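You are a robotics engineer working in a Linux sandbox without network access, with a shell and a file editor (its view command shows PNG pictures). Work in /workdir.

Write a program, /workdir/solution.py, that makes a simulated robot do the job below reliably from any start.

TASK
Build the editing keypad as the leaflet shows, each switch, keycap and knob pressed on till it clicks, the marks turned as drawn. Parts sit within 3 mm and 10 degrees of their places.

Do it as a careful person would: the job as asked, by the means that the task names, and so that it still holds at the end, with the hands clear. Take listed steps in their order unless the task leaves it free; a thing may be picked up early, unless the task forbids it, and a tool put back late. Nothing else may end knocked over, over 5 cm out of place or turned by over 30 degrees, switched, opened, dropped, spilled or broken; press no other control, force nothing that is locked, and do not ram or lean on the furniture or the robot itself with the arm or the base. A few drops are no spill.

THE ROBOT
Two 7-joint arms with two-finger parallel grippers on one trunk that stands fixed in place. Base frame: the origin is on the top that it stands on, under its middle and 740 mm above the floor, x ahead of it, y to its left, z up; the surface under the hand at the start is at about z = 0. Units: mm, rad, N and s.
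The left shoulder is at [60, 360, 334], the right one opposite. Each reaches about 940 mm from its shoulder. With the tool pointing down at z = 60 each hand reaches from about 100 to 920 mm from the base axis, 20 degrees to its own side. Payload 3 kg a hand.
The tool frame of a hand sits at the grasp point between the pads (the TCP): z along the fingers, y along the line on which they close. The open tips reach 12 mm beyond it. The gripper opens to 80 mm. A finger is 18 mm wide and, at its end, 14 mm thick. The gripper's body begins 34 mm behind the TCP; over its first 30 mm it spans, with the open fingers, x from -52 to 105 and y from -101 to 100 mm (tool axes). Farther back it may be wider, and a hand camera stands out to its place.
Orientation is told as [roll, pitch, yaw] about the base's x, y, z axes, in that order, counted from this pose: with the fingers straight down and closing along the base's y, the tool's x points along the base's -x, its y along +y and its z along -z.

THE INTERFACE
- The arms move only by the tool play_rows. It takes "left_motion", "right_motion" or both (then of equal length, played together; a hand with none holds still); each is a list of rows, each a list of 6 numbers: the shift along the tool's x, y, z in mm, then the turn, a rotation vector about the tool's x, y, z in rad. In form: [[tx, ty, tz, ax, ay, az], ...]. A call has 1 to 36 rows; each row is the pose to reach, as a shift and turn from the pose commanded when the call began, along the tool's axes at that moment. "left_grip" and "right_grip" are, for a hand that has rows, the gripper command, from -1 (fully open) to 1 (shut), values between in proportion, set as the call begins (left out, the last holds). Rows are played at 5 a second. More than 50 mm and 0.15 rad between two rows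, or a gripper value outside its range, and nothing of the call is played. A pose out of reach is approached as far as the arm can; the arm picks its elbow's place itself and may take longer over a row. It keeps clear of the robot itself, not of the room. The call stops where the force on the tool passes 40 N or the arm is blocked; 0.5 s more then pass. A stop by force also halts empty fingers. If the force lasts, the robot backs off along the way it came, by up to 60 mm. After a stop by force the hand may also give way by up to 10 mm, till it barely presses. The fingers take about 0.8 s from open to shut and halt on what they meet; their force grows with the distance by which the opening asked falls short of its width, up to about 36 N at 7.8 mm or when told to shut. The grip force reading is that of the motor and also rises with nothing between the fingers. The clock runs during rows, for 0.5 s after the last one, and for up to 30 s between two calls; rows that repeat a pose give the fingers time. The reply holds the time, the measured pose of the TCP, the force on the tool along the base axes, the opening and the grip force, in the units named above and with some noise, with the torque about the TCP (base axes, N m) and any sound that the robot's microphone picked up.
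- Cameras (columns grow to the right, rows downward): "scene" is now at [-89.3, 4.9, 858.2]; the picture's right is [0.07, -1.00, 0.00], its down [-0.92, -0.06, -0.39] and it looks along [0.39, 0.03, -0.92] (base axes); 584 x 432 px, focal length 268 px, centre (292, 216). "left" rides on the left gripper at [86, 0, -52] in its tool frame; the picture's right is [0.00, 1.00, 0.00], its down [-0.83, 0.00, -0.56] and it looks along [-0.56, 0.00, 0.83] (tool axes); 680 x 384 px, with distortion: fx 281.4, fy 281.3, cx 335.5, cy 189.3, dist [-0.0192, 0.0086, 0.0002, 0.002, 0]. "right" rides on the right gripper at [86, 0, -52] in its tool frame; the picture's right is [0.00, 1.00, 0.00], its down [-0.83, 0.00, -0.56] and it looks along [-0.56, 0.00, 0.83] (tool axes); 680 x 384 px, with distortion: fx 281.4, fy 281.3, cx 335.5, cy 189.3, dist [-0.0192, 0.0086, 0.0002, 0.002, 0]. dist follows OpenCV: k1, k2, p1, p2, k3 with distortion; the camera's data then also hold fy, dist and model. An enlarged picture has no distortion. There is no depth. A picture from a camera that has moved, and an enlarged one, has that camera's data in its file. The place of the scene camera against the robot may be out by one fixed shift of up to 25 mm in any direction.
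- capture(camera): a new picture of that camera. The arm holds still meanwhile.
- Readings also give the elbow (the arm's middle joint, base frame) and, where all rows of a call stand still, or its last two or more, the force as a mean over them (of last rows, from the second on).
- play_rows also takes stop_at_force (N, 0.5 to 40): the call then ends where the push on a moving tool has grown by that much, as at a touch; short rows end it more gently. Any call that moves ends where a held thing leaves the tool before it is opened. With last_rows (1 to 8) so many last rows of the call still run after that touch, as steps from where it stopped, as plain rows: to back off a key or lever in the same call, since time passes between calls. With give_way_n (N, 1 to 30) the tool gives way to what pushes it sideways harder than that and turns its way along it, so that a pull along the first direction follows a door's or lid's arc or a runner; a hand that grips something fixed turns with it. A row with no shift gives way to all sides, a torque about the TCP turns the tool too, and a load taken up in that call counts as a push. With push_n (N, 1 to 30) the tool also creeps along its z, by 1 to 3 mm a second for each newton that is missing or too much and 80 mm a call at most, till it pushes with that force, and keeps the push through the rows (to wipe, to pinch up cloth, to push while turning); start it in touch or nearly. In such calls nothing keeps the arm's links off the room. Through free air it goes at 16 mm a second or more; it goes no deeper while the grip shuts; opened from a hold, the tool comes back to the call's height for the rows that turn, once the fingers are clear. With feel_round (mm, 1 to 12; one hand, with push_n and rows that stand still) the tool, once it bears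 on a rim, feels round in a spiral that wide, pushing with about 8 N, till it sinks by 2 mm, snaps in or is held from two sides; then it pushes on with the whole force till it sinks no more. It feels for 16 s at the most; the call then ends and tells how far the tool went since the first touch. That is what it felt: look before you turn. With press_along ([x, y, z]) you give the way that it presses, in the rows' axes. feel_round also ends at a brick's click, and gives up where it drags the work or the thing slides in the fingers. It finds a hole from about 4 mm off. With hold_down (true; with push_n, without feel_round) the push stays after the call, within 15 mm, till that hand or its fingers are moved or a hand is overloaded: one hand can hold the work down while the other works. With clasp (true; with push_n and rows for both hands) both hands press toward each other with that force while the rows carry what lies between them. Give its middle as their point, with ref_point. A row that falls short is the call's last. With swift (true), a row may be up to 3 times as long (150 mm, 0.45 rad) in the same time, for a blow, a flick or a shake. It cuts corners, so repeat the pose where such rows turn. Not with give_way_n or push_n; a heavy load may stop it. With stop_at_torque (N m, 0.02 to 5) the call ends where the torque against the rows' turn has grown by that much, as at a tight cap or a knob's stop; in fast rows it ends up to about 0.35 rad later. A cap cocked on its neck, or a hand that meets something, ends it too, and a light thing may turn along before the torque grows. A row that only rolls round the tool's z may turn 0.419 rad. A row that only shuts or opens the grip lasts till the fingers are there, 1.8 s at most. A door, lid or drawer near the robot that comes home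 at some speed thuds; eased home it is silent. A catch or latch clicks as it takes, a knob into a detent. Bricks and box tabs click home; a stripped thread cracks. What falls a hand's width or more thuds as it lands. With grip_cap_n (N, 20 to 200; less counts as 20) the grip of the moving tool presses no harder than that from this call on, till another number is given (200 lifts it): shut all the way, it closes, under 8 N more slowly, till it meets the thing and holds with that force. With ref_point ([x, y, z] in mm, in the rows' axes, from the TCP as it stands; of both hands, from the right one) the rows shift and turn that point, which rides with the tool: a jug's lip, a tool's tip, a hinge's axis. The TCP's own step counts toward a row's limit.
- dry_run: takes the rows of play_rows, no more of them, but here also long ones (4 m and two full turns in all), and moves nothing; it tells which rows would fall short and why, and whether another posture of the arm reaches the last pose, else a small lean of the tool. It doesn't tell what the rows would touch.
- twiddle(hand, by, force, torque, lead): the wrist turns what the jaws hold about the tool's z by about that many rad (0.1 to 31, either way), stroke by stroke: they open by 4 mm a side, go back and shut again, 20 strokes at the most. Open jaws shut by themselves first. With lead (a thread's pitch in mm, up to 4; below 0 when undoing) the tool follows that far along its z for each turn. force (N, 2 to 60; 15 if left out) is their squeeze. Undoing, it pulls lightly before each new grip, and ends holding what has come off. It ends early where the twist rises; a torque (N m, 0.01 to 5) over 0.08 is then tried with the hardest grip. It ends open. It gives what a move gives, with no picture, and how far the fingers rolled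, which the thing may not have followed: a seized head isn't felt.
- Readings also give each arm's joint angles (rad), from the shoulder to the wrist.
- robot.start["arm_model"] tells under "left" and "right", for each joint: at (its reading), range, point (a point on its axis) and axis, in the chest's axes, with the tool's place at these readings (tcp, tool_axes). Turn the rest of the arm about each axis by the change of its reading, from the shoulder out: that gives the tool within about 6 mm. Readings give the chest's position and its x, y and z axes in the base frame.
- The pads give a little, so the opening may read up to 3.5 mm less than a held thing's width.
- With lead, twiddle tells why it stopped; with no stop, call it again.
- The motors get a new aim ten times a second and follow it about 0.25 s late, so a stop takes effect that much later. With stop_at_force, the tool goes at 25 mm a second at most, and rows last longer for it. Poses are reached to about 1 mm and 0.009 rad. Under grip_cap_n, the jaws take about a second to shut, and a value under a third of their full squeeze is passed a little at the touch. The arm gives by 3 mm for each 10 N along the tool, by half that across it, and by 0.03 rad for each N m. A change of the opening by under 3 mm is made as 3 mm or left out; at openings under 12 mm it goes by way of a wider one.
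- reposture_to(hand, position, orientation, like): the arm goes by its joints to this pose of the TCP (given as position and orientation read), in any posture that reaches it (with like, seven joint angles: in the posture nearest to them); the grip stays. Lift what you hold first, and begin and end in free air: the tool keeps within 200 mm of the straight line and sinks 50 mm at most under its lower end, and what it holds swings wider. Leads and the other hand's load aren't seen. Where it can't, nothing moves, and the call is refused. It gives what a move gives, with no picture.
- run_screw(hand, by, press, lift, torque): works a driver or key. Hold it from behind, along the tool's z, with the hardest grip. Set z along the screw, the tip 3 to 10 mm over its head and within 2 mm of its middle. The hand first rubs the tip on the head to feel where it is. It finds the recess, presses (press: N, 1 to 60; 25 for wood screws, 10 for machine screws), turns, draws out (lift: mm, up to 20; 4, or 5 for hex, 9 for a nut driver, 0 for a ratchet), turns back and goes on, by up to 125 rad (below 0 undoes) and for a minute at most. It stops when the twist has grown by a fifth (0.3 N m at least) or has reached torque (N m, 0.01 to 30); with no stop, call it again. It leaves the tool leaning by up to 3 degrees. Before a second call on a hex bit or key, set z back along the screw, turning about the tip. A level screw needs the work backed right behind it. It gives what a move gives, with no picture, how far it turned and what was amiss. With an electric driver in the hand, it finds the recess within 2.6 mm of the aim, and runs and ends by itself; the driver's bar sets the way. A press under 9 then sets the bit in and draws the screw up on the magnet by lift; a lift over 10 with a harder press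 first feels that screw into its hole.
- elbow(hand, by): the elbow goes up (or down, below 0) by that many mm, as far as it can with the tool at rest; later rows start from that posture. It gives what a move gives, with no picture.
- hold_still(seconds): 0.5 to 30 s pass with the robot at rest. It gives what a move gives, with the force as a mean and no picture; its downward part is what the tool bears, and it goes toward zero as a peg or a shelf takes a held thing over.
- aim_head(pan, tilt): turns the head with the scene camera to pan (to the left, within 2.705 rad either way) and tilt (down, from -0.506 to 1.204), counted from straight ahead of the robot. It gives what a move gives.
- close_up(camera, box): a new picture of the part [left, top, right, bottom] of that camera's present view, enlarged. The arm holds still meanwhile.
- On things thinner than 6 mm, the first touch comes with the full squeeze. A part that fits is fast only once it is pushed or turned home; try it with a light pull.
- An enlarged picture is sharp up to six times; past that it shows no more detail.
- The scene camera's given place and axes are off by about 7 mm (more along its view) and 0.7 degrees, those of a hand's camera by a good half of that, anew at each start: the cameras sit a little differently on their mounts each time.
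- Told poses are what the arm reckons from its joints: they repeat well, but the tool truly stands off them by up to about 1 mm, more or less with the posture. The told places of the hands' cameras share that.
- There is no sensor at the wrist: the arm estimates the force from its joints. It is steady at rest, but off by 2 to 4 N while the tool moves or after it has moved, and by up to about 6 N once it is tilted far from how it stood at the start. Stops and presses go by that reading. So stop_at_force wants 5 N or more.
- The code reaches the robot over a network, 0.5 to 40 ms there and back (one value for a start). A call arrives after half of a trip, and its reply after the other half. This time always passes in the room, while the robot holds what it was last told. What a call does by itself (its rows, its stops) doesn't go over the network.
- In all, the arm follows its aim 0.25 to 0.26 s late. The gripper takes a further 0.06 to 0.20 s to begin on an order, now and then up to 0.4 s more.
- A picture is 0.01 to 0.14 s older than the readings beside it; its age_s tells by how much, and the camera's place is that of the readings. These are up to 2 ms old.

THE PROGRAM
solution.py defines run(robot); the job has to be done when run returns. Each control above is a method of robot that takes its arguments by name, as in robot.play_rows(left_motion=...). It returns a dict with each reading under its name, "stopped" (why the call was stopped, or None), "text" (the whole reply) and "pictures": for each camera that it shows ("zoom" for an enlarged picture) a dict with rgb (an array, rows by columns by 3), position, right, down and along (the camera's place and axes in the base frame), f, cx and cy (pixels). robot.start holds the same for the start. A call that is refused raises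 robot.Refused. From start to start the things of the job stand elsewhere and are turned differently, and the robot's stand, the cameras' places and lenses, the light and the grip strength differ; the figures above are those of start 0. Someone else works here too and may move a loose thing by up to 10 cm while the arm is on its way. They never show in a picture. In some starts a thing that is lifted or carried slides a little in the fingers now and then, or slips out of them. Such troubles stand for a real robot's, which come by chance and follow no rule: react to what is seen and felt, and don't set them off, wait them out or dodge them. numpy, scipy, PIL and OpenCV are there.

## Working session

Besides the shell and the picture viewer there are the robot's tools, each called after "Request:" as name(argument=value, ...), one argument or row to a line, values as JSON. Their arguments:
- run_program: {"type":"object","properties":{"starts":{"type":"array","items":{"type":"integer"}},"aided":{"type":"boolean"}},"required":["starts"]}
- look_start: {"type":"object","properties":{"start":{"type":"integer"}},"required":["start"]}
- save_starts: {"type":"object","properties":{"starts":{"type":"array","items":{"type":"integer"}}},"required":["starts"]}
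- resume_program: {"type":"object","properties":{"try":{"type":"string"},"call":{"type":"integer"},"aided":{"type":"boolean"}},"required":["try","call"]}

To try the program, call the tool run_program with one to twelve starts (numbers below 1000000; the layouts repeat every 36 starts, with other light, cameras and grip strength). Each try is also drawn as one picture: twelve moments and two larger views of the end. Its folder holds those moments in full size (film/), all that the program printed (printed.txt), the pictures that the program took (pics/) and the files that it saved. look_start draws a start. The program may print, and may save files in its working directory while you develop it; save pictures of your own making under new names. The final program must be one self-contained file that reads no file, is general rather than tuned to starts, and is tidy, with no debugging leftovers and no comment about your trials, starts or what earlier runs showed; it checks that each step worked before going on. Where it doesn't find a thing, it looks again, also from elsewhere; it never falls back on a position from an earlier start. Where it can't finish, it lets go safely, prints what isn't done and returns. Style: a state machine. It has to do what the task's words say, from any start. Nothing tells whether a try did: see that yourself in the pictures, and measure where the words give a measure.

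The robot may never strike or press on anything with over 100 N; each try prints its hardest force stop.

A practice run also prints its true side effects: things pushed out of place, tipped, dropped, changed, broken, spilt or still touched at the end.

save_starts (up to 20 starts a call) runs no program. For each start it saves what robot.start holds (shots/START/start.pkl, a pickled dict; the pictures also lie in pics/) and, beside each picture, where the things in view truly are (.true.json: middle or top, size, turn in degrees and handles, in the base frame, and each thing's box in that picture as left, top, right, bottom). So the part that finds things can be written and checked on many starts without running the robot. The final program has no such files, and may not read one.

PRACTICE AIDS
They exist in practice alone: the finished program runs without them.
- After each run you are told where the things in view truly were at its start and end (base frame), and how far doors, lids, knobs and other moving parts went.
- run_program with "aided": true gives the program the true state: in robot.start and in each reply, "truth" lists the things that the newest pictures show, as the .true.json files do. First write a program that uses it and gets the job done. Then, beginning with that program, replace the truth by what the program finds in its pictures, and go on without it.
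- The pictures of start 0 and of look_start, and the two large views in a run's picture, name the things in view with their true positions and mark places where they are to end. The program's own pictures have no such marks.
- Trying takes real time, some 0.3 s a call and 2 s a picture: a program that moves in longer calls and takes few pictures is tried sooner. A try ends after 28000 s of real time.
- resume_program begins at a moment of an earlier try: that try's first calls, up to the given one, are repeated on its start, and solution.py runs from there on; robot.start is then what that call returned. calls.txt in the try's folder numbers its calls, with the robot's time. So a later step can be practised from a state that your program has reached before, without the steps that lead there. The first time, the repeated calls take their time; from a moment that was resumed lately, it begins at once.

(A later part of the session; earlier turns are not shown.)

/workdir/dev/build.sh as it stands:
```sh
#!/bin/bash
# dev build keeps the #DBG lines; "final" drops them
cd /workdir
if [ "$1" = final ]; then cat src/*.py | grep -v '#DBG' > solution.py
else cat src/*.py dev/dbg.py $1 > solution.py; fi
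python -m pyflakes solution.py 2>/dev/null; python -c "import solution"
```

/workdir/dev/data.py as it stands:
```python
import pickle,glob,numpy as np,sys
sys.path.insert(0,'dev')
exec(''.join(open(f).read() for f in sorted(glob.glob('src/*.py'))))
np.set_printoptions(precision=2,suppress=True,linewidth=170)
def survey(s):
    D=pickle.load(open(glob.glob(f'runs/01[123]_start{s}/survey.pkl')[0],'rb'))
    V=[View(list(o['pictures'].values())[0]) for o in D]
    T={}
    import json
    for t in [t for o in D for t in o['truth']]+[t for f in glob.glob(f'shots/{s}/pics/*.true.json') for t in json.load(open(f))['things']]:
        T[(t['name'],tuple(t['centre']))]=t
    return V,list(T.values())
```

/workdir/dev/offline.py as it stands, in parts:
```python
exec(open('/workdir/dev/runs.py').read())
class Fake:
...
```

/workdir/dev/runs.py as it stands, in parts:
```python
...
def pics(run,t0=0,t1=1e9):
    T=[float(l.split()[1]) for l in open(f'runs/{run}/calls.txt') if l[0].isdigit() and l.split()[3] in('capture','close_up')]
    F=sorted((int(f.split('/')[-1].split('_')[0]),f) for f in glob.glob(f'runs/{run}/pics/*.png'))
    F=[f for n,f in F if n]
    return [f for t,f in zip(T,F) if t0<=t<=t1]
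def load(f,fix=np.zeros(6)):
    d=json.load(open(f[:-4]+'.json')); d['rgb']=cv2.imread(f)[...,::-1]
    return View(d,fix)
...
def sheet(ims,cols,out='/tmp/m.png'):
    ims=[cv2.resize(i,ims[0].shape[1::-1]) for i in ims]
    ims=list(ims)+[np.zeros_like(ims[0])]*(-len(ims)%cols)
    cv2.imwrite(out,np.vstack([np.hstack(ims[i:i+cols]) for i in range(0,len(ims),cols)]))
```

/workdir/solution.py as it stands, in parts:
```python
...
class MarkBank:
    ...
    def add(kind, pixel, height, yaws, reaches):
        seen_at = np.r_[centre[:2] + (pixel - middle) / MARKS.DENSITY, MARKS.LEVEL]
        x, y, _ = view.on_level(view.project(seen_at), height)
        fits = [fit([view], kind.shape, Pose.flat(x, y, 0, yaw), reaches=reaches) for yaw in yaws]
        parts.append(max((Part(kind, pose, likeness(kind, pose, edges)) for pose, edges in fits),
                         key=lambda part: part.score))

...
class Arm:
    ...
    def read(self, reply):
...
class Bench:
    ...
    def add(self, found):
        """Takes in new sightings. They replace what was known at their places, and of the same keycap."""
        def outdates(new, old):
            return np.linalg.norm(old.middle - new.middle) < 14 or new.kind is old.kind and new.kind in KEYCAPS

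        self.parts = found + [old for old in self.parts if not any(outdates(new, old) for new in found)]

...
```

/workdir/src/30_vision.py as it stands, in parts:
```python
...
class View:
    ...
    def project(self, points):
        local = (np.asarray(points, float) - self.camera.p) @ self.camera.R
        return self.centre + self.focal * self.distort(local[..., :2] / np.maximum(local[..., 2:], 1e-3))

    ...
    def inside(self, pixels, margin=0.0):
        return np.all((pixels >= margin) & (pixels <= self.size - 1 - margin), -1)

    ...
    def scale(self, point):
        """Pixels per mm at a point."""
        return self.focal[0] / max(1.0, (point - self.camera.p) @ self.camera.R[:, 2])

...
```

```bash
cd /workdir; python - <<'EOF'
f = 'src/10_geometry.py'
s = open(f).read()
doc = '''"""Builds the editing keypad: nine switches, then nine keycaps, then two knobs, each pressed on till it clicks.

The case and the parts are found by fitting their shapes to the cameras' pictures. One arm works at a time.
The state machine, `Builder` at the end of the file, goes round

    choose -> approach -> take -> carry -> aim -> press -> push_home -> check

once for each part. Its other states look for parts that have been moved or have slipped, set parts down where they
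can be taken better, and slide the case into reach. Units are mm, rad and N, in the robot's base frame.
"""
'''
if not s.startswith('"""'):
    open(f, 'w').write(doc + s)
EOF
dev/build.sh final; awk 'length>120' solution.py; python - <<'EOF'
import ast, re, collections
src = open('/workdir/solution.py').read()
tree = ast.parse(src)
words = collections.Counter(re.findall(r'[A-Za-z_]\w*', re.sub(r'""".*?"""', '', re.sub(r'#.*', '', src), flags=re.S)))
names = set()
for node in ast.walk(tree):
    if isinstance(node, (ast.FunctionDef, ast.ClassDef)): names.add(node.name)
    if isinstance(node, ast.Name) and isinstance(node.ctx, ast.Store): names.add(node.id)
    if isinstance(node, ast.Attribute) and isinstance(node.ctx, ast.Store): names.add(node.attr)
    if isinstance(node, ast.arg): names.add(node.arg)
print('used once:', [n for n in names if words[n] < 2])
loads = {n.attr for n in ast.walk(tree) if isinstance(n, ast.Attribute) and isinstance(n.ctx, ast.Load)}
print('attrs never read:', {n.attr for n in ast.walk(tree) if isinstance(n, ast.Attribute) and isinstance(n.ctx, ast.Store)} - loads)
for fn in ast.walk(tree):
    if isinstance(fn, ast.FunctionDef):
        used = {n.id for n in ast.walk(fn) if isinstance(n, ast.Name) and isinstance(n.ctx, ast.Load)}
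        un = [a.arg for a in fn.args.args if a.arg not in used and a.arg != 'self']
        st = {n.id for n in ast.walk(fn) if isinstance(n, ast.Name) and isinstance(n.ctx, ast.Store)} - used - {'_'}
        if un or st: print(fn.name, un, st)
EOF
grep -n "#" solution.py | grep -v "# -----" | cut -c1-170; grep -n -i "trial\|start \|starts\|earlier\|debug\|print(" solution.py | cut -c1-150
```

```text
used once: ['__call__', '__matmul__']
attrs never read: set()
177:# Heights over the underside of a part's marked face and its top, its width, and where the finger tips hold it.
193:# The keycaps in the leaflet's order, with their marks as drawn when the shafts are on the right.
215:# The case's frame lies on the table under its middle, x toward the shafts, y toward the longer row.
223:KEYPAD_BODY = prism(CASE_RIM * 1.04, 0, 45)  # with room for all that goes on the case
228:    rectangle(-76, -37, -47, -40.5))]  # the maker's name
262:# The leaflet's frame lies on the table at the middle of its foot, x toward its back, where the wall is.
448:TABLE_AREA = np.array([(-100.0, -660.0), (680.0, 760.0)])  # where there may be table
458:        self.standing = bool(pose.R[2, 2] > 0.98 and self.bottom < 3)  # upright on the table
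662:    # The rows of sockets also match fairly well when they are off by one. It takes a view of their ends to tell.
789:TIPS = 12.5   # how far the finger tips reach beyond the tool's origin
790:CARRY = 68.0  # the height of the tool at which a held part clears everything on the case
791:SHOULDER_Z, WRIST_BACK, WRIST_ASIDE = 334.0, 207.0, 88.0  # the wrist's middle lies behind the tool and off its axis
792:HAND_TOP = np.array([300.0, 45.0])  # how far the rim at the top of the wrist lies behind the tool, and off its axis
794:# The gripper as blocks (lowest and highest corner, tool axes): body, the box on its back, camera, wrist.
1067:# These turn with the head: a plate on the mast's foot that hangs over the table, and the mast itself.
1069:# The robot keeps its hands out of a barrel round the base of each arm: heights, and the radius at each.
1087:        self.pan = QUARTER  # how the head is turned while an arm works
1088:        self.posts = [(shoulder, 320.0) for shoulder in shoulders] + [(np.zeros(2), 220.0)]  # and a handy distance
1091:        self.daring = 0.0  # how much nearer than usual a hand may go to the barrels, and twice that to the leaflet
1304:PLAY = 7.5  # how much wider than a part the fingers open for it
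1305:PITCHES = (-0.5, 0.85)  # beyond these the camera or the back of the hand meets the table
1306:# Ways to lean the hand: its pitch; how far the fingers lap over the part's middle; and how far the hand stays
1307:# to one side, as a share of what the open fingers allow, so that one of them sweeps the part in.
1375:        self.case_seen = False  # whether the case has just been measured from elsewhere than over the slot
1390:        self.setbacks = []  # the stances in which something went wrong
1426:        if max(abs(start[4]), abs(goal[4])) > 0.25:  # a hand that turns while it leans may flip its wrist over
1559:# The height, the yaw from the shoulder's bearing, and the pitch of the tool for each picture of a calibration.
1561:# The shoulders and the mast stand between these places and the scene camera.
1563:MAST_SHADE = prism(rectangle(-150, 100, -42, 42), 0, 20)  # here that camera sees the mast, not the table
1564:TILT = 1.2  # of the head
1752:        if point[2] > PLATE_Z:  # what lies squarely on a slot hardly looks odd: its outline is like that of the slot
1780:# For the first and the later searches: the faintest suspect that is followed up, and the poorest fit that is believed.
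1782:PATIENCE = 40  # how many plans in a row may fail to fill a slot
1808:    # ---- getting to know the bench
1878:    # ---- planning
1957:        yield from self.slides_into_reach()  # a slot may just have proved to be out of reach
1983:    # ---- moving things
2112:    # ---- fitting a part
2184:    # ---- checking
2212:    # ---- stopping
138:        start = self.planes[:, :3] @ eye + self.planes[:, 3] - grow
140:        crossing = -start / np.where(np.abs(rate) < 1e-9, 1e-9, rate)
579:def footprint(view, z=0.0):
682:        def misses(trial):
684:                view.camera = view.told.nudged(trial[:6])
685:            miss = np.concatenate([np.sqrt(edge.weights) * edge.misses(case.nudged(trial[6:])) for edge in edges])
686:            return np.r_[miss / (1 + (miss / tolerance) ** 2) ** 0.4, 3 * trial / leeway]
935:        here, trace = self.wound(self.at if start is None else start), []
1021:        leans = np.linspace(-pitch, 0.8, 11)[1:] if x > 520 and start < z else []
1022:        path = [stance((x, y, min(z, start - 1 + top(-pitch) - top(lean))), yaw, -lean) for lean in leans]
1421:        start = before[-1] if before else arm.at
1707:            bench.note(view, *footprint(view))
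1708:        return [suspect for view in views for suspect in bench.suspects(view, *footprint(view), 4.0)]
1762:        """Looks for the missing parts till one turns up; tells whether one did. It starts at `lost_at`,
1799:                print(f"The step {state.__name__} broke off: {error}")
1802:        print("Not done: " + ", ".join(undone) if undone else "The keypad is built.")
```

```bash
cd /workdir; sed -i 's/\btrial\b/guess/g' src/40_finding.py; dev/build.sh final; sed -n 678,690p solution.py; md5sum solution.py; cp solution.py /tmp/solution_final_a.py
```

```text
            return None
        for edge, pose in zip(edges, poses):
            edge.measure(pose, reach)

        def misses(guess):
            for view in views:
                view.camera = view.told.nudged(guess[:6])
            miss = np.concatenate([np.sqrt(edge.weights) * edge.misses(case.nudged(guess[6:])) for edge in edges])
            return np.r_[miss / (1 + (miss / tolerance) ** 2) ** 0.4, 3 * guess / leeway]

        state = least_squares(misses, state, x_scale=leeway, max_nfev=15).x
        misses(state)
        poses = [case.nudged(state[6:])] * len(views)
d6bee5f73d4b101dfb9c775e2cca7fdf  solution.py
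```

Request:
run_program(
  starts=[505,506,507,509,510,511,512,513,514,515,518,520],
)

```text
start 505: the program ran to its end; ended at 892 s after 838 calls; force stops 1, the hardest at 40 N; side effects: none; picture: runs/051_start505/film.png
truly, at the start (base frame, mm): keypad case middle [169.0, -67.0, 19.0], turned -128.0 degrees; key switch middle [394.0, 274.0, 8.0], turned -154.0 degrees; black keycap middle [497.0, -252.0, 5.0], turned 2.0 degrees; purple keycap middle [445.0, 66.0, 5.0], turned -124.0 degrees; red keycap middle [430.0, -176.0, 5.0], turned -113.0 degrees; blue keycap middle [251.0, -265.0, 5.0], turned 123.0 degrees; key switch middle [447.0, 265.0, 8.0], turned -96.0 degrees; pink keycap middle [397.0, 108.0, 5.0], turned -57.0 degrees; orange keycap middle [206.0, -332.0, 5.0], turned -78.0 degrees; knurled knob middle [302.0, 152.0, 9.0], turned -141.0 degrees; knurled knob middle [364.0, -245.0, 9.0], turned -60.0 degrees; leaflet middle [588.0, -4.0, 133.0], turned -89.0 degrees
truly, at the end (base frame, mm): keypad case middle [198.0, -69.0, 19.0], turned -111.0 degrees; key switch middle [175.0, -63.0, 27.0], turned -21.0 degrees; white keycap middle [243.0, -9.0, 36.0], turned -111.0 degrees; key switch middle [225.0, -56.0, 27.0], turned 69.0 degrees; green keycap middle [234.0, -32.0, 36.0], turned -111.0 degrees; key switch middle [243.0, -9.0, 27.0], turned 69.0 degrees; yellow keycap middle [225.0, -56.0, 36.0], turned -111.0 degrees; black keycap middle [216.0, -79.0, 36.0], turned -21.0 degrees; key switch middle [193.0, -17.0, 27.0], turned 70.0 degrees; purple keycap middle [207.0, -102.0, 36.0], turned -111.0 degrees; key switch middle [216.0, -79.0, 27.0], turned 69.0 degrees; red keycap middle [202.0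, 7.0, 36.0], turned -21.0 degrees; blue keycap middle [193.0, -17.0, 36.0], turned 69.0 degrees; key switch middle [207.0, -102.0, 27.0], turned -110.0 degrees; pink keycap middle [184.0, -40.0, 36.0], turned -111.0 degrees; key switch middle [234.0, -32.0, 27.0], turned 159.0 degrees
The keypad is built.

start 506: the program ran to its end; ended at 871 s after 812 calls; force stops 1, the hardest at 40 N; side effects: none; picture: runs/051_start506/film.png
truly, at the start (base frame, mm): keypad case middle [329.0, 152.0, 19.0], turned 86.0 degrees; white keycap middle [257.0, -172.0, 5.0], turned -77.0 degrees; green keycap middle [416.0, 15.0, 5.0], turned 45.0 degrees; key switch middle [408.0, 308.0, 8.0], turned -119.0 degrees; yellow keycap middle [172.0, 199.0, 5.0], turned -103.0 degrees; black keycap middle [347.0, -143.0, 5.0], turned 149.0 degrees; purple keycap middle [235.0, 112.0, 5.0], turned -107.0 degrees; red keycap middle [461.0, 26.0, 5.0], turned -65.0 degrees; blue keycap middle [147.0, 280.0, 5.0], turned 129.0 degrees; pink keycap middle [135.0, 41.0, 5.0], turned -161.0 degrees; orange keycap middle [159.0, -63.0, 5.0], turned -70.0 degrees; knurled knob middle [280.0, 306.0, 9.0], turned -56.0 degrees; knurled knob middle [209.0, -170.0, 9.0], turned 169.0 degrees; leaflet middle [606.0, 179.0, 133.0], turned -90.0 degrees
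truly, at the end (base frame, mm): keypad case middle [325.0, 150.0, 19.0], turned 86.0 degrees; key switch middle [304.0, 155.0, 27.0], turned 175.0 degrees; white keycap middle [298.0, 80.0, 36.0], turned 86.0 degrees; key switch middle [348.0, 151.0, 27.0], turned 176.0 degrees; green keycap middle [300.0, 105.0, 36.0], turned 86.0 degrees; key switch middle [302.0, 130.0, 27.0], turned -94.0 degrees; yellow keycap middle [302.0, 130.0, 36.0], turned -94.0 degrees; key switch middle [300.0, 105.0, 27.0], turned 86.0 degrees; black keycap middle [304.0, 155.0, 36.0], turned 175.0 degrees; key switch middle [346.0, 126.0, 27.0], turned -95.0 degrees; purple keycap middle [306.0, 180.0, 36.0], turned 86.0 degrees; key switch middle [298.0, 80.0, 27.0], turned -94.0 degrees; red keycap middle [342.0, 76.0, 36.0], turned 175.0 degrees; key switch middle [342.0, 76.0, 27.0], turned -5.0 degrees; blue keycap middle [344.0, 101.0, 36.0], turned 86.0 degrees; key switch middle [306.0, 180.0, 27.0], turned 86.0 degrees
The keypad is built.

start 507: the program ran to its end; ended at 845 s after 821 calls; force stops 0; side effects: none; picture: runs/051_start507/film.png
truly, at the start (base frame, mm): keypad case middle [292.0, 54.0, 19.0], turned 170.0 degrees; white keycap middle [295.0, -69.0, 5.0], turned 60.0 degrees; green keycap middle [163.0, 186.0, 5.0], turned 143.0 degrees; key switch middle [435.0, 91.0, 8.0], turned -71.0 degrees; yellow keycap middle [136.0, -15.0, 5.0], turned -27.0 degrees; black keycap middle [218.0, -160.0, 5.0], turned 53.0 degrees; purple keycap middle [487.0, -157.0, 5.0], turned -159.0 degrees; red keycap middle [278.0, -188.0, 5.0], turned -120.0 degrees; blue keycap middle [276.0, 220.0, 5.0], turned -88.0 degrees; pink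 keycap middle [393.0, 214.0, 5.0], turned 117.0 degrees; key switch middle [482.0, 411.0, 8.0], turned 59.0 degrees; orange keycap middle [270.0, -134.0, 5.0], turned 8.0 degrees; knurled knob middle [363.0, 307.0, 9.0], turned -112.0 degrees; knurled knob middle [358.0, -129.0, 9.0], turned 57.0 degrees; leaflet middle [583.0, 157.0, 133.0], turned -87.0 degrees
truly, at the end (base frame, mm): keypad case middle [291.0, 58.0, 19.0], turned 170.0 degrees; key switch middle [365.0, 69.0, 27.0], turned -100.0 degrees; white keycap middle [358.0, 25.0, 36.0], turned 170.0 degrees; key switch middle [316.0, 77.0, 27.0], turned -100.0 degrees; green keycap middle [333.0, 30.0, 36.0], turned 170.0 degrees; key switch middle [358.0, 25.0, 27.0], turned -100.0 degrees; yellow keycap middle [309.0, 34.0, 36.0], turned -10.0 degrees; key switch middle [309.0, 34.0, 27.0], turned -10.0 degrees; black keycap middle [284.0, 38.0, 36.0], turned 80.0 degrees; key switch middle [259.0, 43.0, 27.0], turned 170.0 degrees; purple keycap middle [259.0, 43.0, 36.0], turned 170.0 degrees; key switch middle [284.0, 38.0, 27.0], turned 170.0 degrees; red keycap middle [365.0, 69.0, 36.0], turned -100.0 degrees; key switch middle [333.0, 30.0, 27.0], turned 170.0 degrees; blue keycap middle [341.0, 73.0, 36.0], turned -100.0 degrees; key switch middle [341.0, 73.0, 27.0], turned -11.0 degrees
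The keypad is built.

start 509: the program ran to its end; ended at 830 s after 827 calls; force stops 1, the hardest at 40 N; side effects: none; picture: runs/051_start509/film.png
truly, at the start (base frame, mm): keypad case middle [219.0, -44.0, 19.0], turned 162.0 degrees; white keycap middle [178.0, -257.0, 5.0], turned 110.0 degrees; key switch middle [380.0, 222.0, 8.0], turned 127.0 degrees; green keycap middle [355.0, -229.0, 5.0], turned 50.0 degrees; black keycap middle [237.0, -178.0, 5.0], turned -126.0 degrees; purple keycap middle [130.0, -224.0, 5.0], turned -47.0 degrees; red keycap middle [330.0, -166.0, 5.0], turned 64.0 degrees; key switch middle [382.0, -9.0, 8.0], turned 22.0 degrees; pink keycap middle [418.0, -301.0, 5.0], turned 24.0 degrees; knurled knob middle [210.0, 340.0, 9.0], turned -19.0 degrees; knurled knob middle [314.0, 83.0, 9.0], turned 43.0 degrees; leaflet middle [572.0, 29.0, 133.0], turned -86.0 degrees
truly, at the end (base frame, mm): keypad case middle [219.0, -44.0, 19.0], turned 162.0 degrees; key switch middle [257.0, -78.0, 27.0], turned -18.0 degrees; white keycap middle [280.0, -86.0, 36.0], turned 162.0 degrees; key switch middle [185.0, -55.0, 27.0], turned 162.0 degrees; green keycap middle [257.0, -78.0, 36.0], turned 162.0 degrees; key switch middle [270.0, -37.0, 27.0], turned 72.0 degrees; yellow keycap middle [233.0, -71.0, 36.0], turned -19.0 degrees; key switch middle [294.0, -44.0, 27.0], turned 72.0 degrees; black keycap middle [209.0, -63.0, 36.0], turned -108.0 degrees; key switch middle [233.0, -71.0, 27.0], turned 71.0 degrees; purple keycap middle [185.0, -55.0, 36.0], turned 162.0 degrees; key switch middle [223.0, -21.0, 27.0], turned -18.0 degrees; red keycap middle [294.0, -44.0, 36.0], turned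 72.0 degrees; key switch middle [209.0, -63.0, 27.0], turned -18.0 degrees; blue keycap middle [270.0, -37.0, 36.0], turned -108.0 degrees; key switch middle [280.0, -86.0, 27.0], turned -18.0 degrees
The keypad is built.

start 510: the program ran to its end; ended at 1590 s after 1587 calls; force stops 2, the hardest at 40 N; side effects: none; picture: runs/051_start510/film.png
truly, at the start (base frame, mm): keypad case middle [280.0, 190.0, 19.0], turned -90.0 degrees; key switch middle [399.0, 329.0, 8.0], turned 9.0 degrees; black keycap middle [395.0, 132.0, 5.0], turned -75.0 degrees; key switch middle [423.0, 188.0, 8.0], turned -87.0 degrees; blue keycap middle [445.0, 276.0, 5.0], turned 73.0 degrees; knurled knob middle [174.0, 118.0, 9.0], turned 129.0 degrees; leaflet middle [594.0, 165.0, 133.0], turned -88.0 degrees
truly, at the end (base frame, mm): keypad case middle [283.0, 186.0, 19.0], turned -91.0 degrees; key switch middle [305.0, 208.0, 27.0], turned -91.0 degrees; white keycap middle [279.0, 24.0, 5.0], turned 175.0 degrees; key switch middle [304.0, 158.0, 27.0], turned -2.0 degrees; green keycap middle [167.0, -24.0, 5.0], turned 167.0 degrees; yellow keycap middle [238.0, 26.0, 5.0], turned -100.0 degrees; key switch middle [304.0, 183.0, 27.0], turned -91.0 degrees; black keycap middle [395.0, 132.0, 5.0], turned -75.0 degrees; key switch middle [146.0, 332.0, 7.0], turned 19.0 degrees; key switch middle [262.0, 259.0, 27.0], turned 89.0 degrees; red keycap middle [431.0, 20.0, 5.0], turned -84.0 degrees; pink keycap middle [130.0, 154.0, 5.0], turned 152.0 degrees; knurled knob middle [174.0, 118.0, 9.0], turned 129.0 degrees
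Not done: switch 9, white keycap, green keycap, yellow keycap, black keycap, purple keycap, red keycap, blue keycap, pink keycap, orange keycap, knob 1, knob 2

start 511: the program ran to its end; ended at 1693 s after 1438 calls; force stops 0; side effects: none; picture: runs/051_start511/film.png
truly, at the start (base frame, mm): keypad case middle [228.0, 258.0, 19.0], turned -112.0 degrees; white keycap middle [415.0, 184.0, 5.0], turned -178.0 degrees; green keycap middle [538.0, -72.0, 5.0], turned 160.0 degrees; yellow keycap middle [389.0, 307.0, 5.0], turned 118.0 degrees; key switch middle [462.0, 165.0, 8.0], turned 138.0 degrees; black keycap middle [351.0, 155.0, 5.0], turned 45.0 degrees; red keycap middle [423.0, -46.0, 5.0], turned 37.0 degrees; key switch middle [461.0, 398.0, 8.0], turned 79.0 degrees; blue keycap middle [378.0, 68.0, 5.0], turned 24.0 degrees; key switch middle [419.0, 495.0, 8.0], turned -133.0 degrees; pink keycap middle [386.0, 113.0, 5.0], turned -133.0 degrees; key switch middle [420.0, 456.0, 8.0], turned -164.0 degrees; leaflet middle [604.0, 185.0, 133.0], turned -89.0 degrees
truly, at the end (base frame, mm): keypad case middle [262.0, 216.0, 19.0], turned -103.0 degrees; key switch middle [288.0, 233.0, 27.0], turned -103.0 degrees; white keycap middle [299.0, 282.0, 36.0], turned -103.0 degrees; key switch middle [293.0, 258.0, 27.0], turned 167.0 degrees; green keycap middle [293.0, 258.0, 36.0], turned -103.0 degrees; key switch middle [277.0, 184.0, 27.0], turned -103.0 degrees; yellow keycap middle [288.0, 233.0, 36.0], turned 77.0 degrees; key switch middle [245.0, 243.0, 27.0], turned -103.0 degrees; black keycap middle [282.0, 209.0, 36.0], turned 77.0 degrees; key switch middle [282.0, 209.0, 27.0], turned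 77.0 degrees; purple keycap middle [277.0, 184.0, 36.0], turned -103.0 degrees; key switch middle [299.0, 282.0, 27.0], turned 167.0 degrees; red keycap middle [256.0, 292.0, 36.0], turned 77.0 degrees; key switch middle [239.0, 219.0, 27.0], turned 167.0 degrees; blue keycap middle [251.0, 267.0, 36.0], turned -13.0 degrees; key switch middle [256.0, 292.0, 27.0], turned 167.0 degrees
The keypad is built.

start 512: the program ran to its end; ended at 962 s after 917 calls; force stops 1, the hardest at 40 N; side effects: none; picture: runs/051_start512/film.png
truly, at the start (base frame, mm): keypad case middle [187.0, -74.0, 19.0], turned -23.0 degrees; key switch middle [415.0, 290.0, 8.0], turned 4.0 degrees; green keycap middle [356.0, -36.0, 5.0], turned -171.0 degrees; key switch middle [448.0, 197.0, 8.0], turned -68.0 degrees; pink keycap middle [196.0, -218.0, 5.0], turned -33.0 degrees; key switch middle [345.0, 40.0, 8.0], turned -89.0 degrees; orange keycap middle [470.0, -5.0, 5.0], turned 172.0 degrees; knurled knob middle [318.0, 102.0, 9.0], turned 60.0 degrees; knurled knob middle [59.0, -219.0, 9.0], turned -28.0 degrees; leaflet middle [599.0, 61.0, 133.0], turned -92.0 degrees
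truly, at the end (base frame, mm): keypad case middle [210.0, -120.0, 19.0], turned -23.0 degrees; white keycap middle [152.0, -73.0, 36.0], turned -23.0 degrees; key switch middle [198.0, -92.0, 27.0], turned -23.0 degrees; green keycap middle [175.0, -83.0, 36.0], turned -23.0 degrees; yellow keycap middle [198.0, -92.0, 36.0], turned 157.0 degrees; key switch middle [204.0, -143.0, 27.0], turned -22.0 degrees; black keycap middle [221.0, -102.0, 36.0], turned -23.0 degrees; purple keycap middle [244.0, -112.0, 36.0], turned -23.0 degrees; key switch middle [221.0, -102.0, 27.0], turned -113.0 degrees; red keycap middle [135.0, -114.0, 36.0], turned -23.0 degrees; blue keycap middle [158.0, -123.0, 36.0], turned -23.0 degrees; key switch middle [244.0, -112.0, 27.0], turned 157.0 degrees; pink keycap middle [181.0, -133.0, 36.0], turned -23.0 degrees; orange keycap middle [204.0, -143.0, 36.0], turned -23.0 degrees; knurled knob middle [280.0, -127.0, 35.0], turned -126.0 degrees; knurled knob middle [263.0, -168.0, 35.0], turned -57.0 degrees
The keypad is built.

start 513: the program ran to its end; ended at 827 s after 826 calls; force stops 2, the hardest at 40 N; side effects: none; picture: runs/051_start513/film.png
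truly, at the start (base frame, mm): keypad case middle [291.0, 54.0, 19.0], turned -96.0 degrees; green keycap middle [461.0, 59.0, 5.0], turned 10.0 degrees; key switch middle [375.0, 183.0, 8.0], turned -109.0 degrees; yellow keycap middle [391.0, 87.0, 5.0], turned -92.0 degrees; key switch middle [494.0, 282.0, 8.0], turned -1.0 degrees; key switch middle [408.0, 134.0, 8.0], turned -154.0 degrees; red keycap middle [106.0, 89.0, 5.0], turned -21.0 degrees; blue keycap middle [344.0, -168.0, 5.0], turned -37.0 degrees; key switch middle [385.0, 233.0, 8.0], turned 159.0 degrees; pink keycap middle [503.0, -205.0, 5.0], turned -116.0 degrees; orange keycap middle [383.0, -118.0, 5.0], turned 93.0 degrees; knurled knob middle [242.0, 341.0, 9.0], turned -49.0 degrees; knurled knob middle [425.0, 179.0, 9.0], turned 120.0 degrees; leaflet middle [608.0, 36.0, 133.0], turned -90.0 degrees
truly, at the end (base frame, mm): keypad case middle [289.0, 54.0, 19.0], turned -96.0 degrees; key switch middle [269.0, 79.0, 27.0], turned 84.0 degrees; white keycap middle [318.0, 124.0, 36.0], turned -96.0 degrees; key switch middle [271.0, 104.0, 27.0], turned -96.0 degrees; green keycap middle [315.0, 99.0, 36.0], turned -96.0 degrees; key switch middle [315.0, 99.0, 27.0], turned -96.0 degrees; yellow keycap middle [313.0, 74.0, 36.0], turned -96.0 degrees; key switch middle [307.0, 24.0, 27.0], turned -6.0 degrees; black keycap middle [310.0, 49.0, 36.0], turned 84.0 degrees; key switch middle [266.0, 54.0, 27.0], turned 84.0 degrees; purple keycap middle [307.0, 24.0, 36.0], turned -96.0 degrees; key switch middle [274.0, 128.0, 27.0], turned 174.0 degrees; red keycap middle [274.0, 128.0, 36.0], turned -6.0 degrees; key switch middle [313.0, 74.0, 27.0], turned 84.0 degrees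; blue keycap middle [271.0, 104.0, 36.0], turned -6.0 degrees; key switch middle [310.0, 49.0, 27.0], turned 174.0 degrees
The keypad is built.

start 514: the program ran to its end; ended at 885 s after 861 calls; force stops 2, the hardest at 40 N; side effects: none; picture: runs/051_start514/film.png
truly, at the start (base frame, mm): keypad case middle [280.0, 90.0, 19.0], turned -90.0 degrees; key switch middle [422.0, 279.0, 8.0], turned 74.0 degrees; white keycap middle [199.0, 75.0, 5.0], turned 167.0 degrees; key switch middle [428.0, 40.0, 8.0], turned 36.0 degrees; green keycap middle [318.0, -76.0, 5.0], turned 56.0 degrees; purple keycap middle [269.0, -124.0, 5.0], turned -86.0 degrees; key switch middle [418.0, 180.0, 8.0], turned -135.0 degrees; red keycap middle [202.0, -79.0, 5.0], turned 77.0 degrees; blue keycap middle [394.0, -59.0, 5.0], turned 20.0 degrees; key switch middle [479.0, 271.0, 8.0], turned -101.0 degrees; pink keycap middle [412.0, 141.0, 5.0], turned -28.0 degrees; knurled knob middle [250.0, -79.0, 9.0], turned -174.0 degrees; knurled knob middle [455.0, -128.0, 9.0], turned -19.0 degrees; leaflet middle [590.0, 1.0, 133.0], turned -91.0 degrees
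truly, at the end (base frame, mm): keypad case middle [288.0, 80.0, 19.0], turned -93.0 degrees; key switch middle [270.0, 153.0, 27.0], turned 87.0 degrees; white keycap middle [314.0, 151.0, 36.0], turned -93.0 degrees; key switch middle [267.0, 103.0, 27.0], turned 87.0 degrees; green keycap middle [312.0, 126.0, 36.0], turned -93.0 degrees; key switch middle [314.0, 151.0, 27.0], turned 87.0 degrees; yellow keycap middle [311.0, 101.0, 36.0], turned 87.0 degrees; key switch middle [311.0, 101.0, 27.0], turned 87.0 degrees; black keycap middle [309.0, 76.0, 36.0], turned 176.0 degrees; key switch middle [312.0, 126.0, 27.0], turned 87.0 degrees; purple keycap middle [308.0, 51.0, 36.0], turned -93.0 degrees; key switch middle [268.0, 128.0, 27.0], turned -93.0 degrees; red keycap middle [270.0, 153.0, 36.0], turned 87.0 degrees; key switch middle [309.0, 76.0, 27.0], turned 87.0 degrees; blue keycap middle [268.0, 128.0, 36.0], turned -3.0 degrees; key switch middle [265.0, 78.0, 27.0], turned -3.0 degrees
The keypad is built.

start 515: the program ran to its end; ended at 1053 s after 987 calls; force stops 0; side effects: none; picture: runs/051_start515/film.png
truly, at the start (base frame, mm): keypad case middle [188.0, -76.0, 19.0], turned 88.0 degrees; white keycap middle [450.0, -158.0, 5.0], turned -7.0 degrees; green keycap middle [268.0, 86.0, 5.0], turned 46.0 degrees; yellow keycap middle [427.0, 22.0, 5.0], turned -109.0 degrees; key switch middle [110.0, 213.0, 8.0], turned 9.0 degrees; black keycap middle [397.0, -220.0, 5.0], turned 111.0 degrees; key switch middle [281.0, -35.0, 8.0], turned 8.0 degrees; purple keycap middle [363.0, -117.0, 5.0], turned 170.0 degrees; key switch middle [433.0, 134.0, 8.0], turned -15.0 degrees; red keycap middle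 [506.0, -221.0, 5.0], turned 162.0 degrees; key switch middle [150.0, 266.0, 8.0], turned 24.0 degrees; blue keycap middle [416.0, -259.0, 5.0], turned -108.0 degrees; pink keycap middle [463.0, -93.0, 5.0], turned -20.0 degrees; key switch middle [307.0, -190.0, 8.0], turned -22.0 degrees; orange keycap middle [73.0, -183.0, 5.0], turned -59.0 degrees; knurled knob middle [382.0, -12.0, 9.0], turned -120.0 degrees
truly, at the end (base frame, mm): keypad case middle [192.0, -66.0, 19.0], turned 88.0 degrees; key switch middle [169.0, -112.0, 27.0], turned 178.0 degrees; white keycap middle [168.0, -137.0, 36.0], turned 88.0 degrees; key switch middle [214.0, -89.0, 27.0], turned 88.0 degrees; green keycap middle [169.0, -112.0, 36.0], turned 88.0 degrees; key switch middle [215.0, -64.0, 27.0], turned 178.0 degrees; yellow keycap middle [170.0, -87.0, 36.0], turned 88.0 degrees; key switch middle [213.0, -114.0, 27.0], turned -2.0 degrees; black keycap middle [171.0, -62.0, 36.0], turned 88.0 degrees; key switch middle [171.0, -62.0, 27.0], turned 88.0 degrees; purple keycap middle [172.0, -37.0, 36.0], turned 88.0 degrees; key switch middle [172.0, -37.0, 27.0], turned -92.0 degrees; red keycap middle [212.0, -139.0, 36.0], turned 88.0 degrees; key switch middle [212.0, -139.0, 27.0], turned -92.0 degrees; blue keycap middle [213.0, -114.0, 36.0], turned -92.0 degrees; key switch middle [170.0, -87.0, 27.0], turned -2.0 degrees
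The keypad is built.

start 518: the program ran to its end; ended at 711 s after 750 calls; force stops 0; side effects: none; picture: runs/051_start518/film.png
truly, at the start (base frame, mm): keypad case middle [340.0, 118.0, 19.0], turned -168.0 degrees; green keycap middle [426.0, -115.0, 5.0], turned -132.0 degrees; yellow keycap middle [261.0, -168.0, 5.0], turned -157.0 degrees; black keycap middle [414.0, -34.0, 5.0], turned 71.0 degrees; red keycap middle [252.0, -222.0, 5.0], turned 169.0 degrees; blue keycap middle [211.0, -31.0, 5.0], turned 178.0 degrees; pink keycap middle [267.0, -79.0, 5.0], turned -14.0 degrees; orange keycap middle [360.0, -289.0, 5.0], turned 131.0 degrees; knurled knob middle [249.0, 246.0, 9.0], turned -17.0 degrees; knurled knob middle [366.0, -100.0, 9.0], turned -134.0 degrees; leaflet middle [576.0, 84.0, 133.0], turned -92.0 degrees
truly, at the end (base frame, mm): keypad case middle [338.0, 115.0, 19.0], turned -168.0 degrees; key switch middle [364.0, 99.0, 27.0], turned -78.0 degrees; white keycap middle [413.0, 109.0, 36.0], turned -169.0 degrees; key switch middle [404.0, 152.0, 27.0], turned 12.0 degrees; green keycap middle [389.0, 104.0, 36.0], turned -169.0 degrees; key switch middle [315.0, 88.0, 27.0], turned -168.0 degrees; yellow keycap middle [364.0, 99.0, 36.0], turned -168.0 degrees; key switch middle [413.0, 109.0, 27.0], turned -169.0 degrees; black keycap middle [340.0, 94.0, 36.0], turned 102.0 degrees; key switch middle [340.0, 94.0, 27.0], turned 12.0 degrees; purple keycap middle [315.0, 88.0, 36.0], turned -168.0 degrees; key switch middle [389.0, 104.0, 27.0], turned -168.0 degrees; red keycap middle [404.0, 152.0, 36.0], turned -169.0 degrees; key switch middle [355.0, 142.0, 27.0], turned 12.0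 degrees; blue keycap middle [380.0, 147.0, 36.0], turned -169.0 degrees; key switch middle [331.0, 137.0, 27.0], turned 102.0 degrees
The keypad is built.

start 520: the program ran to its end; ended at 871 s after 849 calls; force stops 0; side effects: none; picture: runs/051_start520/film.png
truly, at the start (base frame, mm): keypad case middle [239.0, 6.0, 19.0], turned 6.0 degrees; knurled knob middle [366.0, 343.0, 9.0], turned 108.0 degrees; knurled knob middle [235.0, -99.0, 9.0], turned 131.0 degrees; leaflet middle [587.0, 49.0, 133.0], turned -89.0 degrees
truly, at the end (base frame, mm): keypad case middle [237.0, 6.0, 19.0], turned 6.0 degrees; key switch middle [262.0, 30.0, 27.0], turned -84.0 degrees; white keycap middle [163.0, 19.0, 36.0], turned 6.0 degrees; green keycap middle [188.0, 22.0, 36.0], turned 6.0 degrees; yellow keycap middle [212.0, 24.0, 36.0], turned 6.0 degrees; key switch middle [237.0, 27.0, 27.0], turned -173.0 degrees; black keycap middle [237.0, 27.0, 36.0], turned -83.0 degrees; key switch middle [217.0, -19.0, 27.0], turned 96.0 degrees; purple keycap middle [262.0, 30.0, 36.0], turned 7.0 degrees; key switch middle [212.0, 24.0, 27.0], turned -174.0 degrees; red keycap middle [168.0, -25.0, 36.0], turned -84.0 degrees; blue keycap middle [192.0, -22.0, 36.0], turned 96.0 degrees; key switch middle [242.0, -17.0, 27.0], turned -174.0 degrees; pink keycap middle [217.0, -19.0, 36.0], turned -174.0 degrees; orange keycap middle [242.0, -17.0, 36.0], turned 6.0 degrees; knurled knob middle [306.0, -9.0, 35.0], turned 114.0 degrees
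The keypad is built.
```

```bash
cd /workdir; cat dev/show.py | head -40; cat dev/runs.py | head -50; ls runs/051_start510; awk '{print $4}' runs/051_start510/calls.txt | sort | uniq -c
```

```text
import sys,re
run,t0,t1=sys.argv[1],float(sys.argv[2]),float(sys.argv[3]); t=0; w=int(sys.argv[4]) if len(sys.argv)>4 else 170
last=''
for l in open(f'runs/{run}/log.txt'):
    l=l.rstrip()
    if not l.startswith(' '): t=float(l.split()[1])
    if t0<=t<=t1:
        l=re.sub(r'stopped in row (\d+) \(\w+ hand\): the force on the tool changed by as much as was asked','TOUCH',l)
        l=re.sub(r"; the commanded pose now lies on the row's line, as far along as the tool got",'',l)
        l=re.sub(r'np\.float\d+\((.*?)\)',r'\1',l); l=re.sub(r' +',' ',l).replace('array','')
        if l.startswith(' x') and last.startswith(' x') and len(sys.argv)<6: continue
        last=l; print(l[:w])
exec(open('/workdir/dev/data.py').read())
import json,re
def log(*a): pass
def pics(run,t0=0,t1=1e9):
    T=[float(l.split()[1]) for l in open(f'runs/{run}/calls.txt') if l[0].isdigit() and l.split()[3] in('capture','close_up')]
    F=sorted((int(f.split('/')[-1].split('_')[0]),f) for f in glob.glob(f'runs/{run}/pics/*.png'))
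    F=[f for n,f in F if n]
    return [f for t,f in zip(T,F) if t0<=t<=t1]
def load(f,fix=np.zeros(6)):
    d=json.load(open(f[:-4]+'.json')); d['rgb']=cv2.imread(f)[...,::-1]
    return View(d,fix)
def fixes(run):
    F={}
    for l in open(f'runs/{run}/log.txt'):
        if l.split()[:1]==['fix']:
            n=[float(v) for v in re.findall(r'-?\d+\.?\d*',l)]; F[l.split()[1]]=np.r_[n[1:4],np.radians(n[4:7])]
    return F
def overlay(view,shape,pose,crop=None,k=1):
    im=cv2.resize(view.image[...,::-1].astype(np.uint8),None,fx=k,fy=k,interpolation=cv2.INTER_CUBIC)
    e=Edges(view,shape,pose)
    for p,m in zip(view.project(pose(e.points)),e.marked):
        cv2.circle(im,tuple(np.round(((p+.5)*k-.5)*16).astype(int)),14,(0,255,0) if m else (0,0,255),-1,cv2.LINE_AA,4)
    if crop:
        c=(view.project(pose((0,0,6)))+.5)*k; h=crop*view.scale(pose.p)*k
        im=cv2.resize(cv2.getRectSubPix(im,(int(2*h),int(2*h)),tuple(map(float,c))),(400,400),interpolation=cv2.INTER_AREA)
    return im
def sheet(ims,cols,out='/tmp/m.png'):
    ims=[cv2.resize(i,ims[0].shape[1::-1]) for i in ims]
    ims=list(ims)+[np.zeros_like(ims[0])]*(-len(ims)%cols)
    cv2.imwrite(out,np.vstack([np.hstack(ims[i:i+cols]) for i in range(0,len(ims),cols)]))
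calls.txt
film
film.png
pics
printed.txt
solution.py
     27 aim_head
     44 capture
    283 close_up
    662 dry_run
    480 play_rows
     91 reposture_to
```

View /workdir/runs/051_start510/film.png

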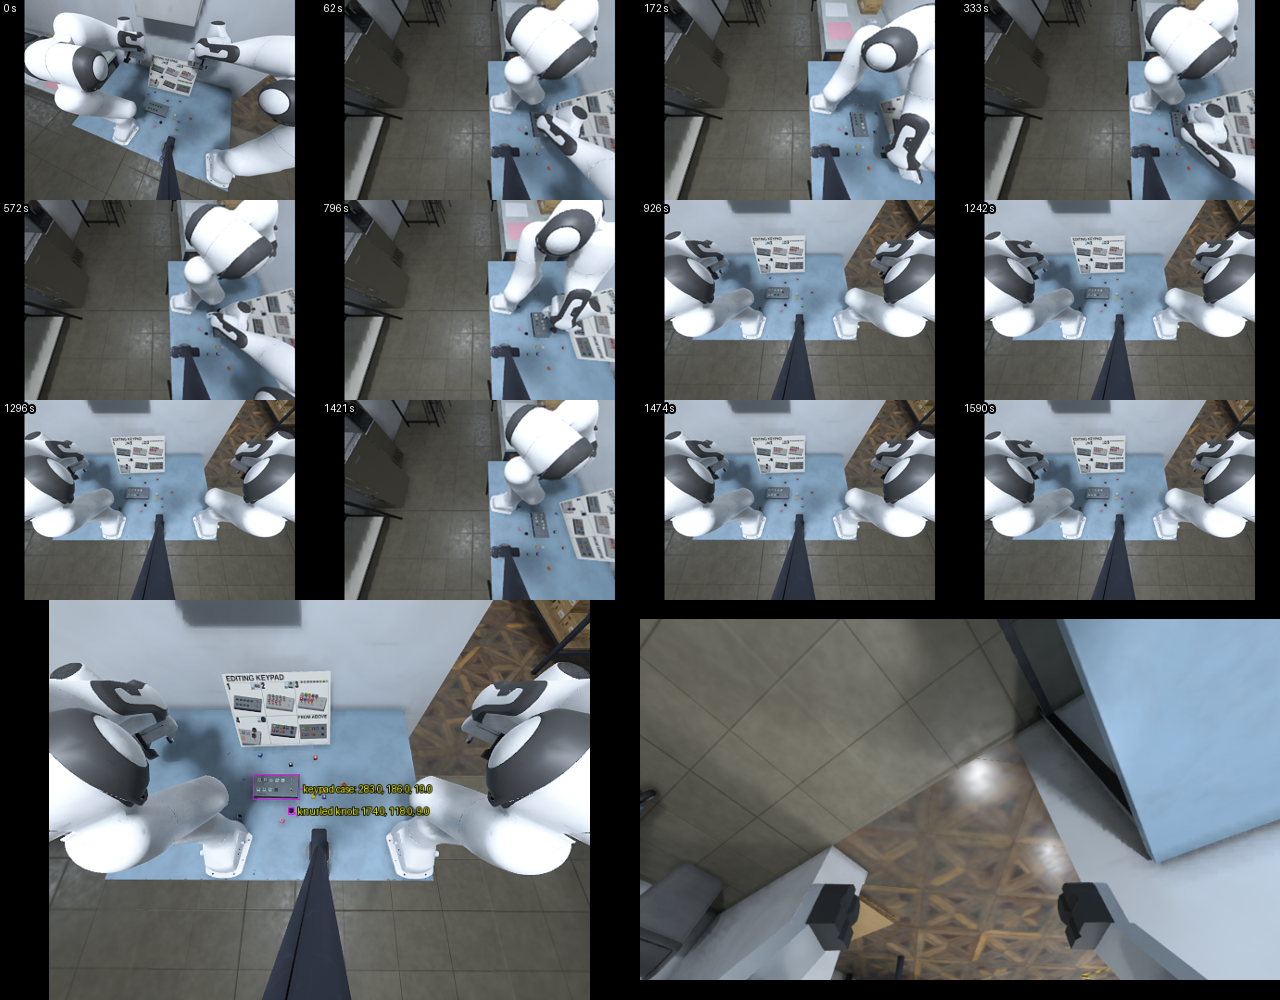

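```bash
cd /workdir; cat dev/data.py | head; cat > /tmp/a.py <<'EOF'
exec(open('/workdir/dev/runs.py').read())
run='051_start510'
T=[float(l.split()[1]) for l in open(f'runs/{run}/calls.txt') if l[0].isdigit() and l.split()[3] in('capture','close_up')]
F=pics(run)
P=np.array([146,332,7.])
ims=[]
for t,f in zip(T,F):
    j=json.load(open(f[:-4]+'.json'))
    v=load(f)
    px=v.project(P)
    if v.inside(px,5) and (P-v.camera.p)@v.camera.R[:,2]>20 and v.scale(P)>1.2:
        h=45*v.scale(P)
        im=cv2.resize(cv2.getRectSubPix(v.image[...,::-1].astype(np.uint8),(int(2*h),int(2*h)),tuple(map(float,px))),(220,220),interpolation=cv2.INTER_AREA)
        cv2.putText(im,f'{t:.0f} {f.split("/")[-1][:-4]}',(4,16),0,.5,(0,0,255),1)
        ims.append(im); print(t,f.split('/')[-1],v.camera.p.round(),round(v.scale(P),1))
sheet(ims[:36],6)
EOF
python /tmp/a.py | head -50
```

```text
import pickle,glob,numpy as np,sys
sys.path.insert(0,'dev')
exec(''.join(open(f).read() for f in sorted(glob.glob('src/*.py'))))
np.set_printoptions(precision=2,suppress=True,linewidth=170)
def survey(s):
    D=pickle.load(open(glob.glob(f'runs/01[123]_start{s}/survey.pkl')[0],'rb'))
    V=[View(list(o['pictures'].values())[0]) for o in D]
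    T={}
    import json
    for t in [t for o in D for t in o['truth']]+[t for f in glob.glob(f'shots/{s}/pics/*.true.json') for t in json.load(open(f))['things']]:
65.9 075_right.png [261. 188. 177.] 1.6
68.4 079_right.png [244.  99. 129.] 1.3
90.2 121_zoom.png [-92.   0. 856.] 1.5
90.2 122_zoom.png [-92.   0. 856.] 1.5
90.4 125_zoom.png [-92.   0. 856.] 1.5
90.4 126_zoom.png [-92.   0. 856.] 1.5
108.5 135_zoom.png [204. 392. 227.] 1.4
190.7 229_right.png [302. 176. 122.] 1.5
226.2 265_right.png [303. 150. 122.] 1.4
257.5 300_right.png [304. 123. 122.] 1.3
303.2 345_zoom.png [238. 187. 200.] 1.3
328.2 371_zoom.png [255. 118. 189.] 1.2
336.3 383_zoom.png [286. 273. 188.] 1.5
492.7 521_right.png [262. 174. 121.] 1.5
518.0 544_zoom.png [174. 132.  72.] 4.2
559.4 584_right.png [261. 147. 123.] 1.4
586.2 602_right.png [261. 147. 124.] 1.4
623.9 629_zoom.png [375. 414.  74.] 3.8
670.1 665_right.png [261. 122. 123.] 1.3
679.5 679_zoom.png [236. 136. 198.] 1.2
683.8 682_zoom.png [123. 252. 156.] 5.1
691.9 686_zoom.png [273. 210. 125.] 4.9
709.5 703_zoom.png [186. 339. 184.] 5.1
755.0 735_zoom.png [-92.  -0. 856.] 1.5
755.0 736_zoom.png [-92.  -0. 856.] 1.5
755.1 739_zoom.png [-92.  -0. 856.] 1.5
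755.2 740_zoom.png [-92.  -0. 856.] 1.5
772.8 747_zoom.png [206. 391. 228.] 1.4
795.9 769_zoom.png [258. 130. 189.] 1.4
813.7 795_zoom.png [-92.   0. 856.] 1.5
813.7 796_zoom.png [-92.   0. 856.] 1.5
813.9 799_zoom.png [-92.   0. 856.] 1.5
813.9 800_zoom.png [-92.   0. 856.] 1.5
831.9 807_zoom.png [114. 252. 158.] 4.9
838.4 812_zoom.png [205. 154. 127.] 4.9
852.7 820_zoom.png [178. 315. 185.] 5.1
926.6 877_zoom.png [-92.  -0. 856.] 1.5
926.6 878_zoom.png [-92.  -0. 856.] 1.5
926.8 881_zoom.png [-92.  -0. 856.] 1.5
926.8 882_zoom.png [-92.  -0. 856.] 1.5
944.3 889_zoom.png [206. 391. 229.] 1.4
1092.0 1207_zoom.png [256. 115. 189.] 1.2
1100.1 1218_zoom.png [287. 270. 190.] 1.5
1147.1 1277_zoom.png [-92.   0. 856.] 1.5
1147.1 1278_zoom.png [-92.   0. 856.] 1.5
1147.3 1281_zoom.png [-92.   0. 856.] 1.5
1147.3 1282_zoom.png [-92.   0. 856.] 1.5
1165.2 1289_zoom.png [113. 249. 157.] 5.0
1173.9 1293_zoom.png [290. 260. 127.] 5.0
1183.4 1299_zoom.png [206. 152. 126.] 4.8
```

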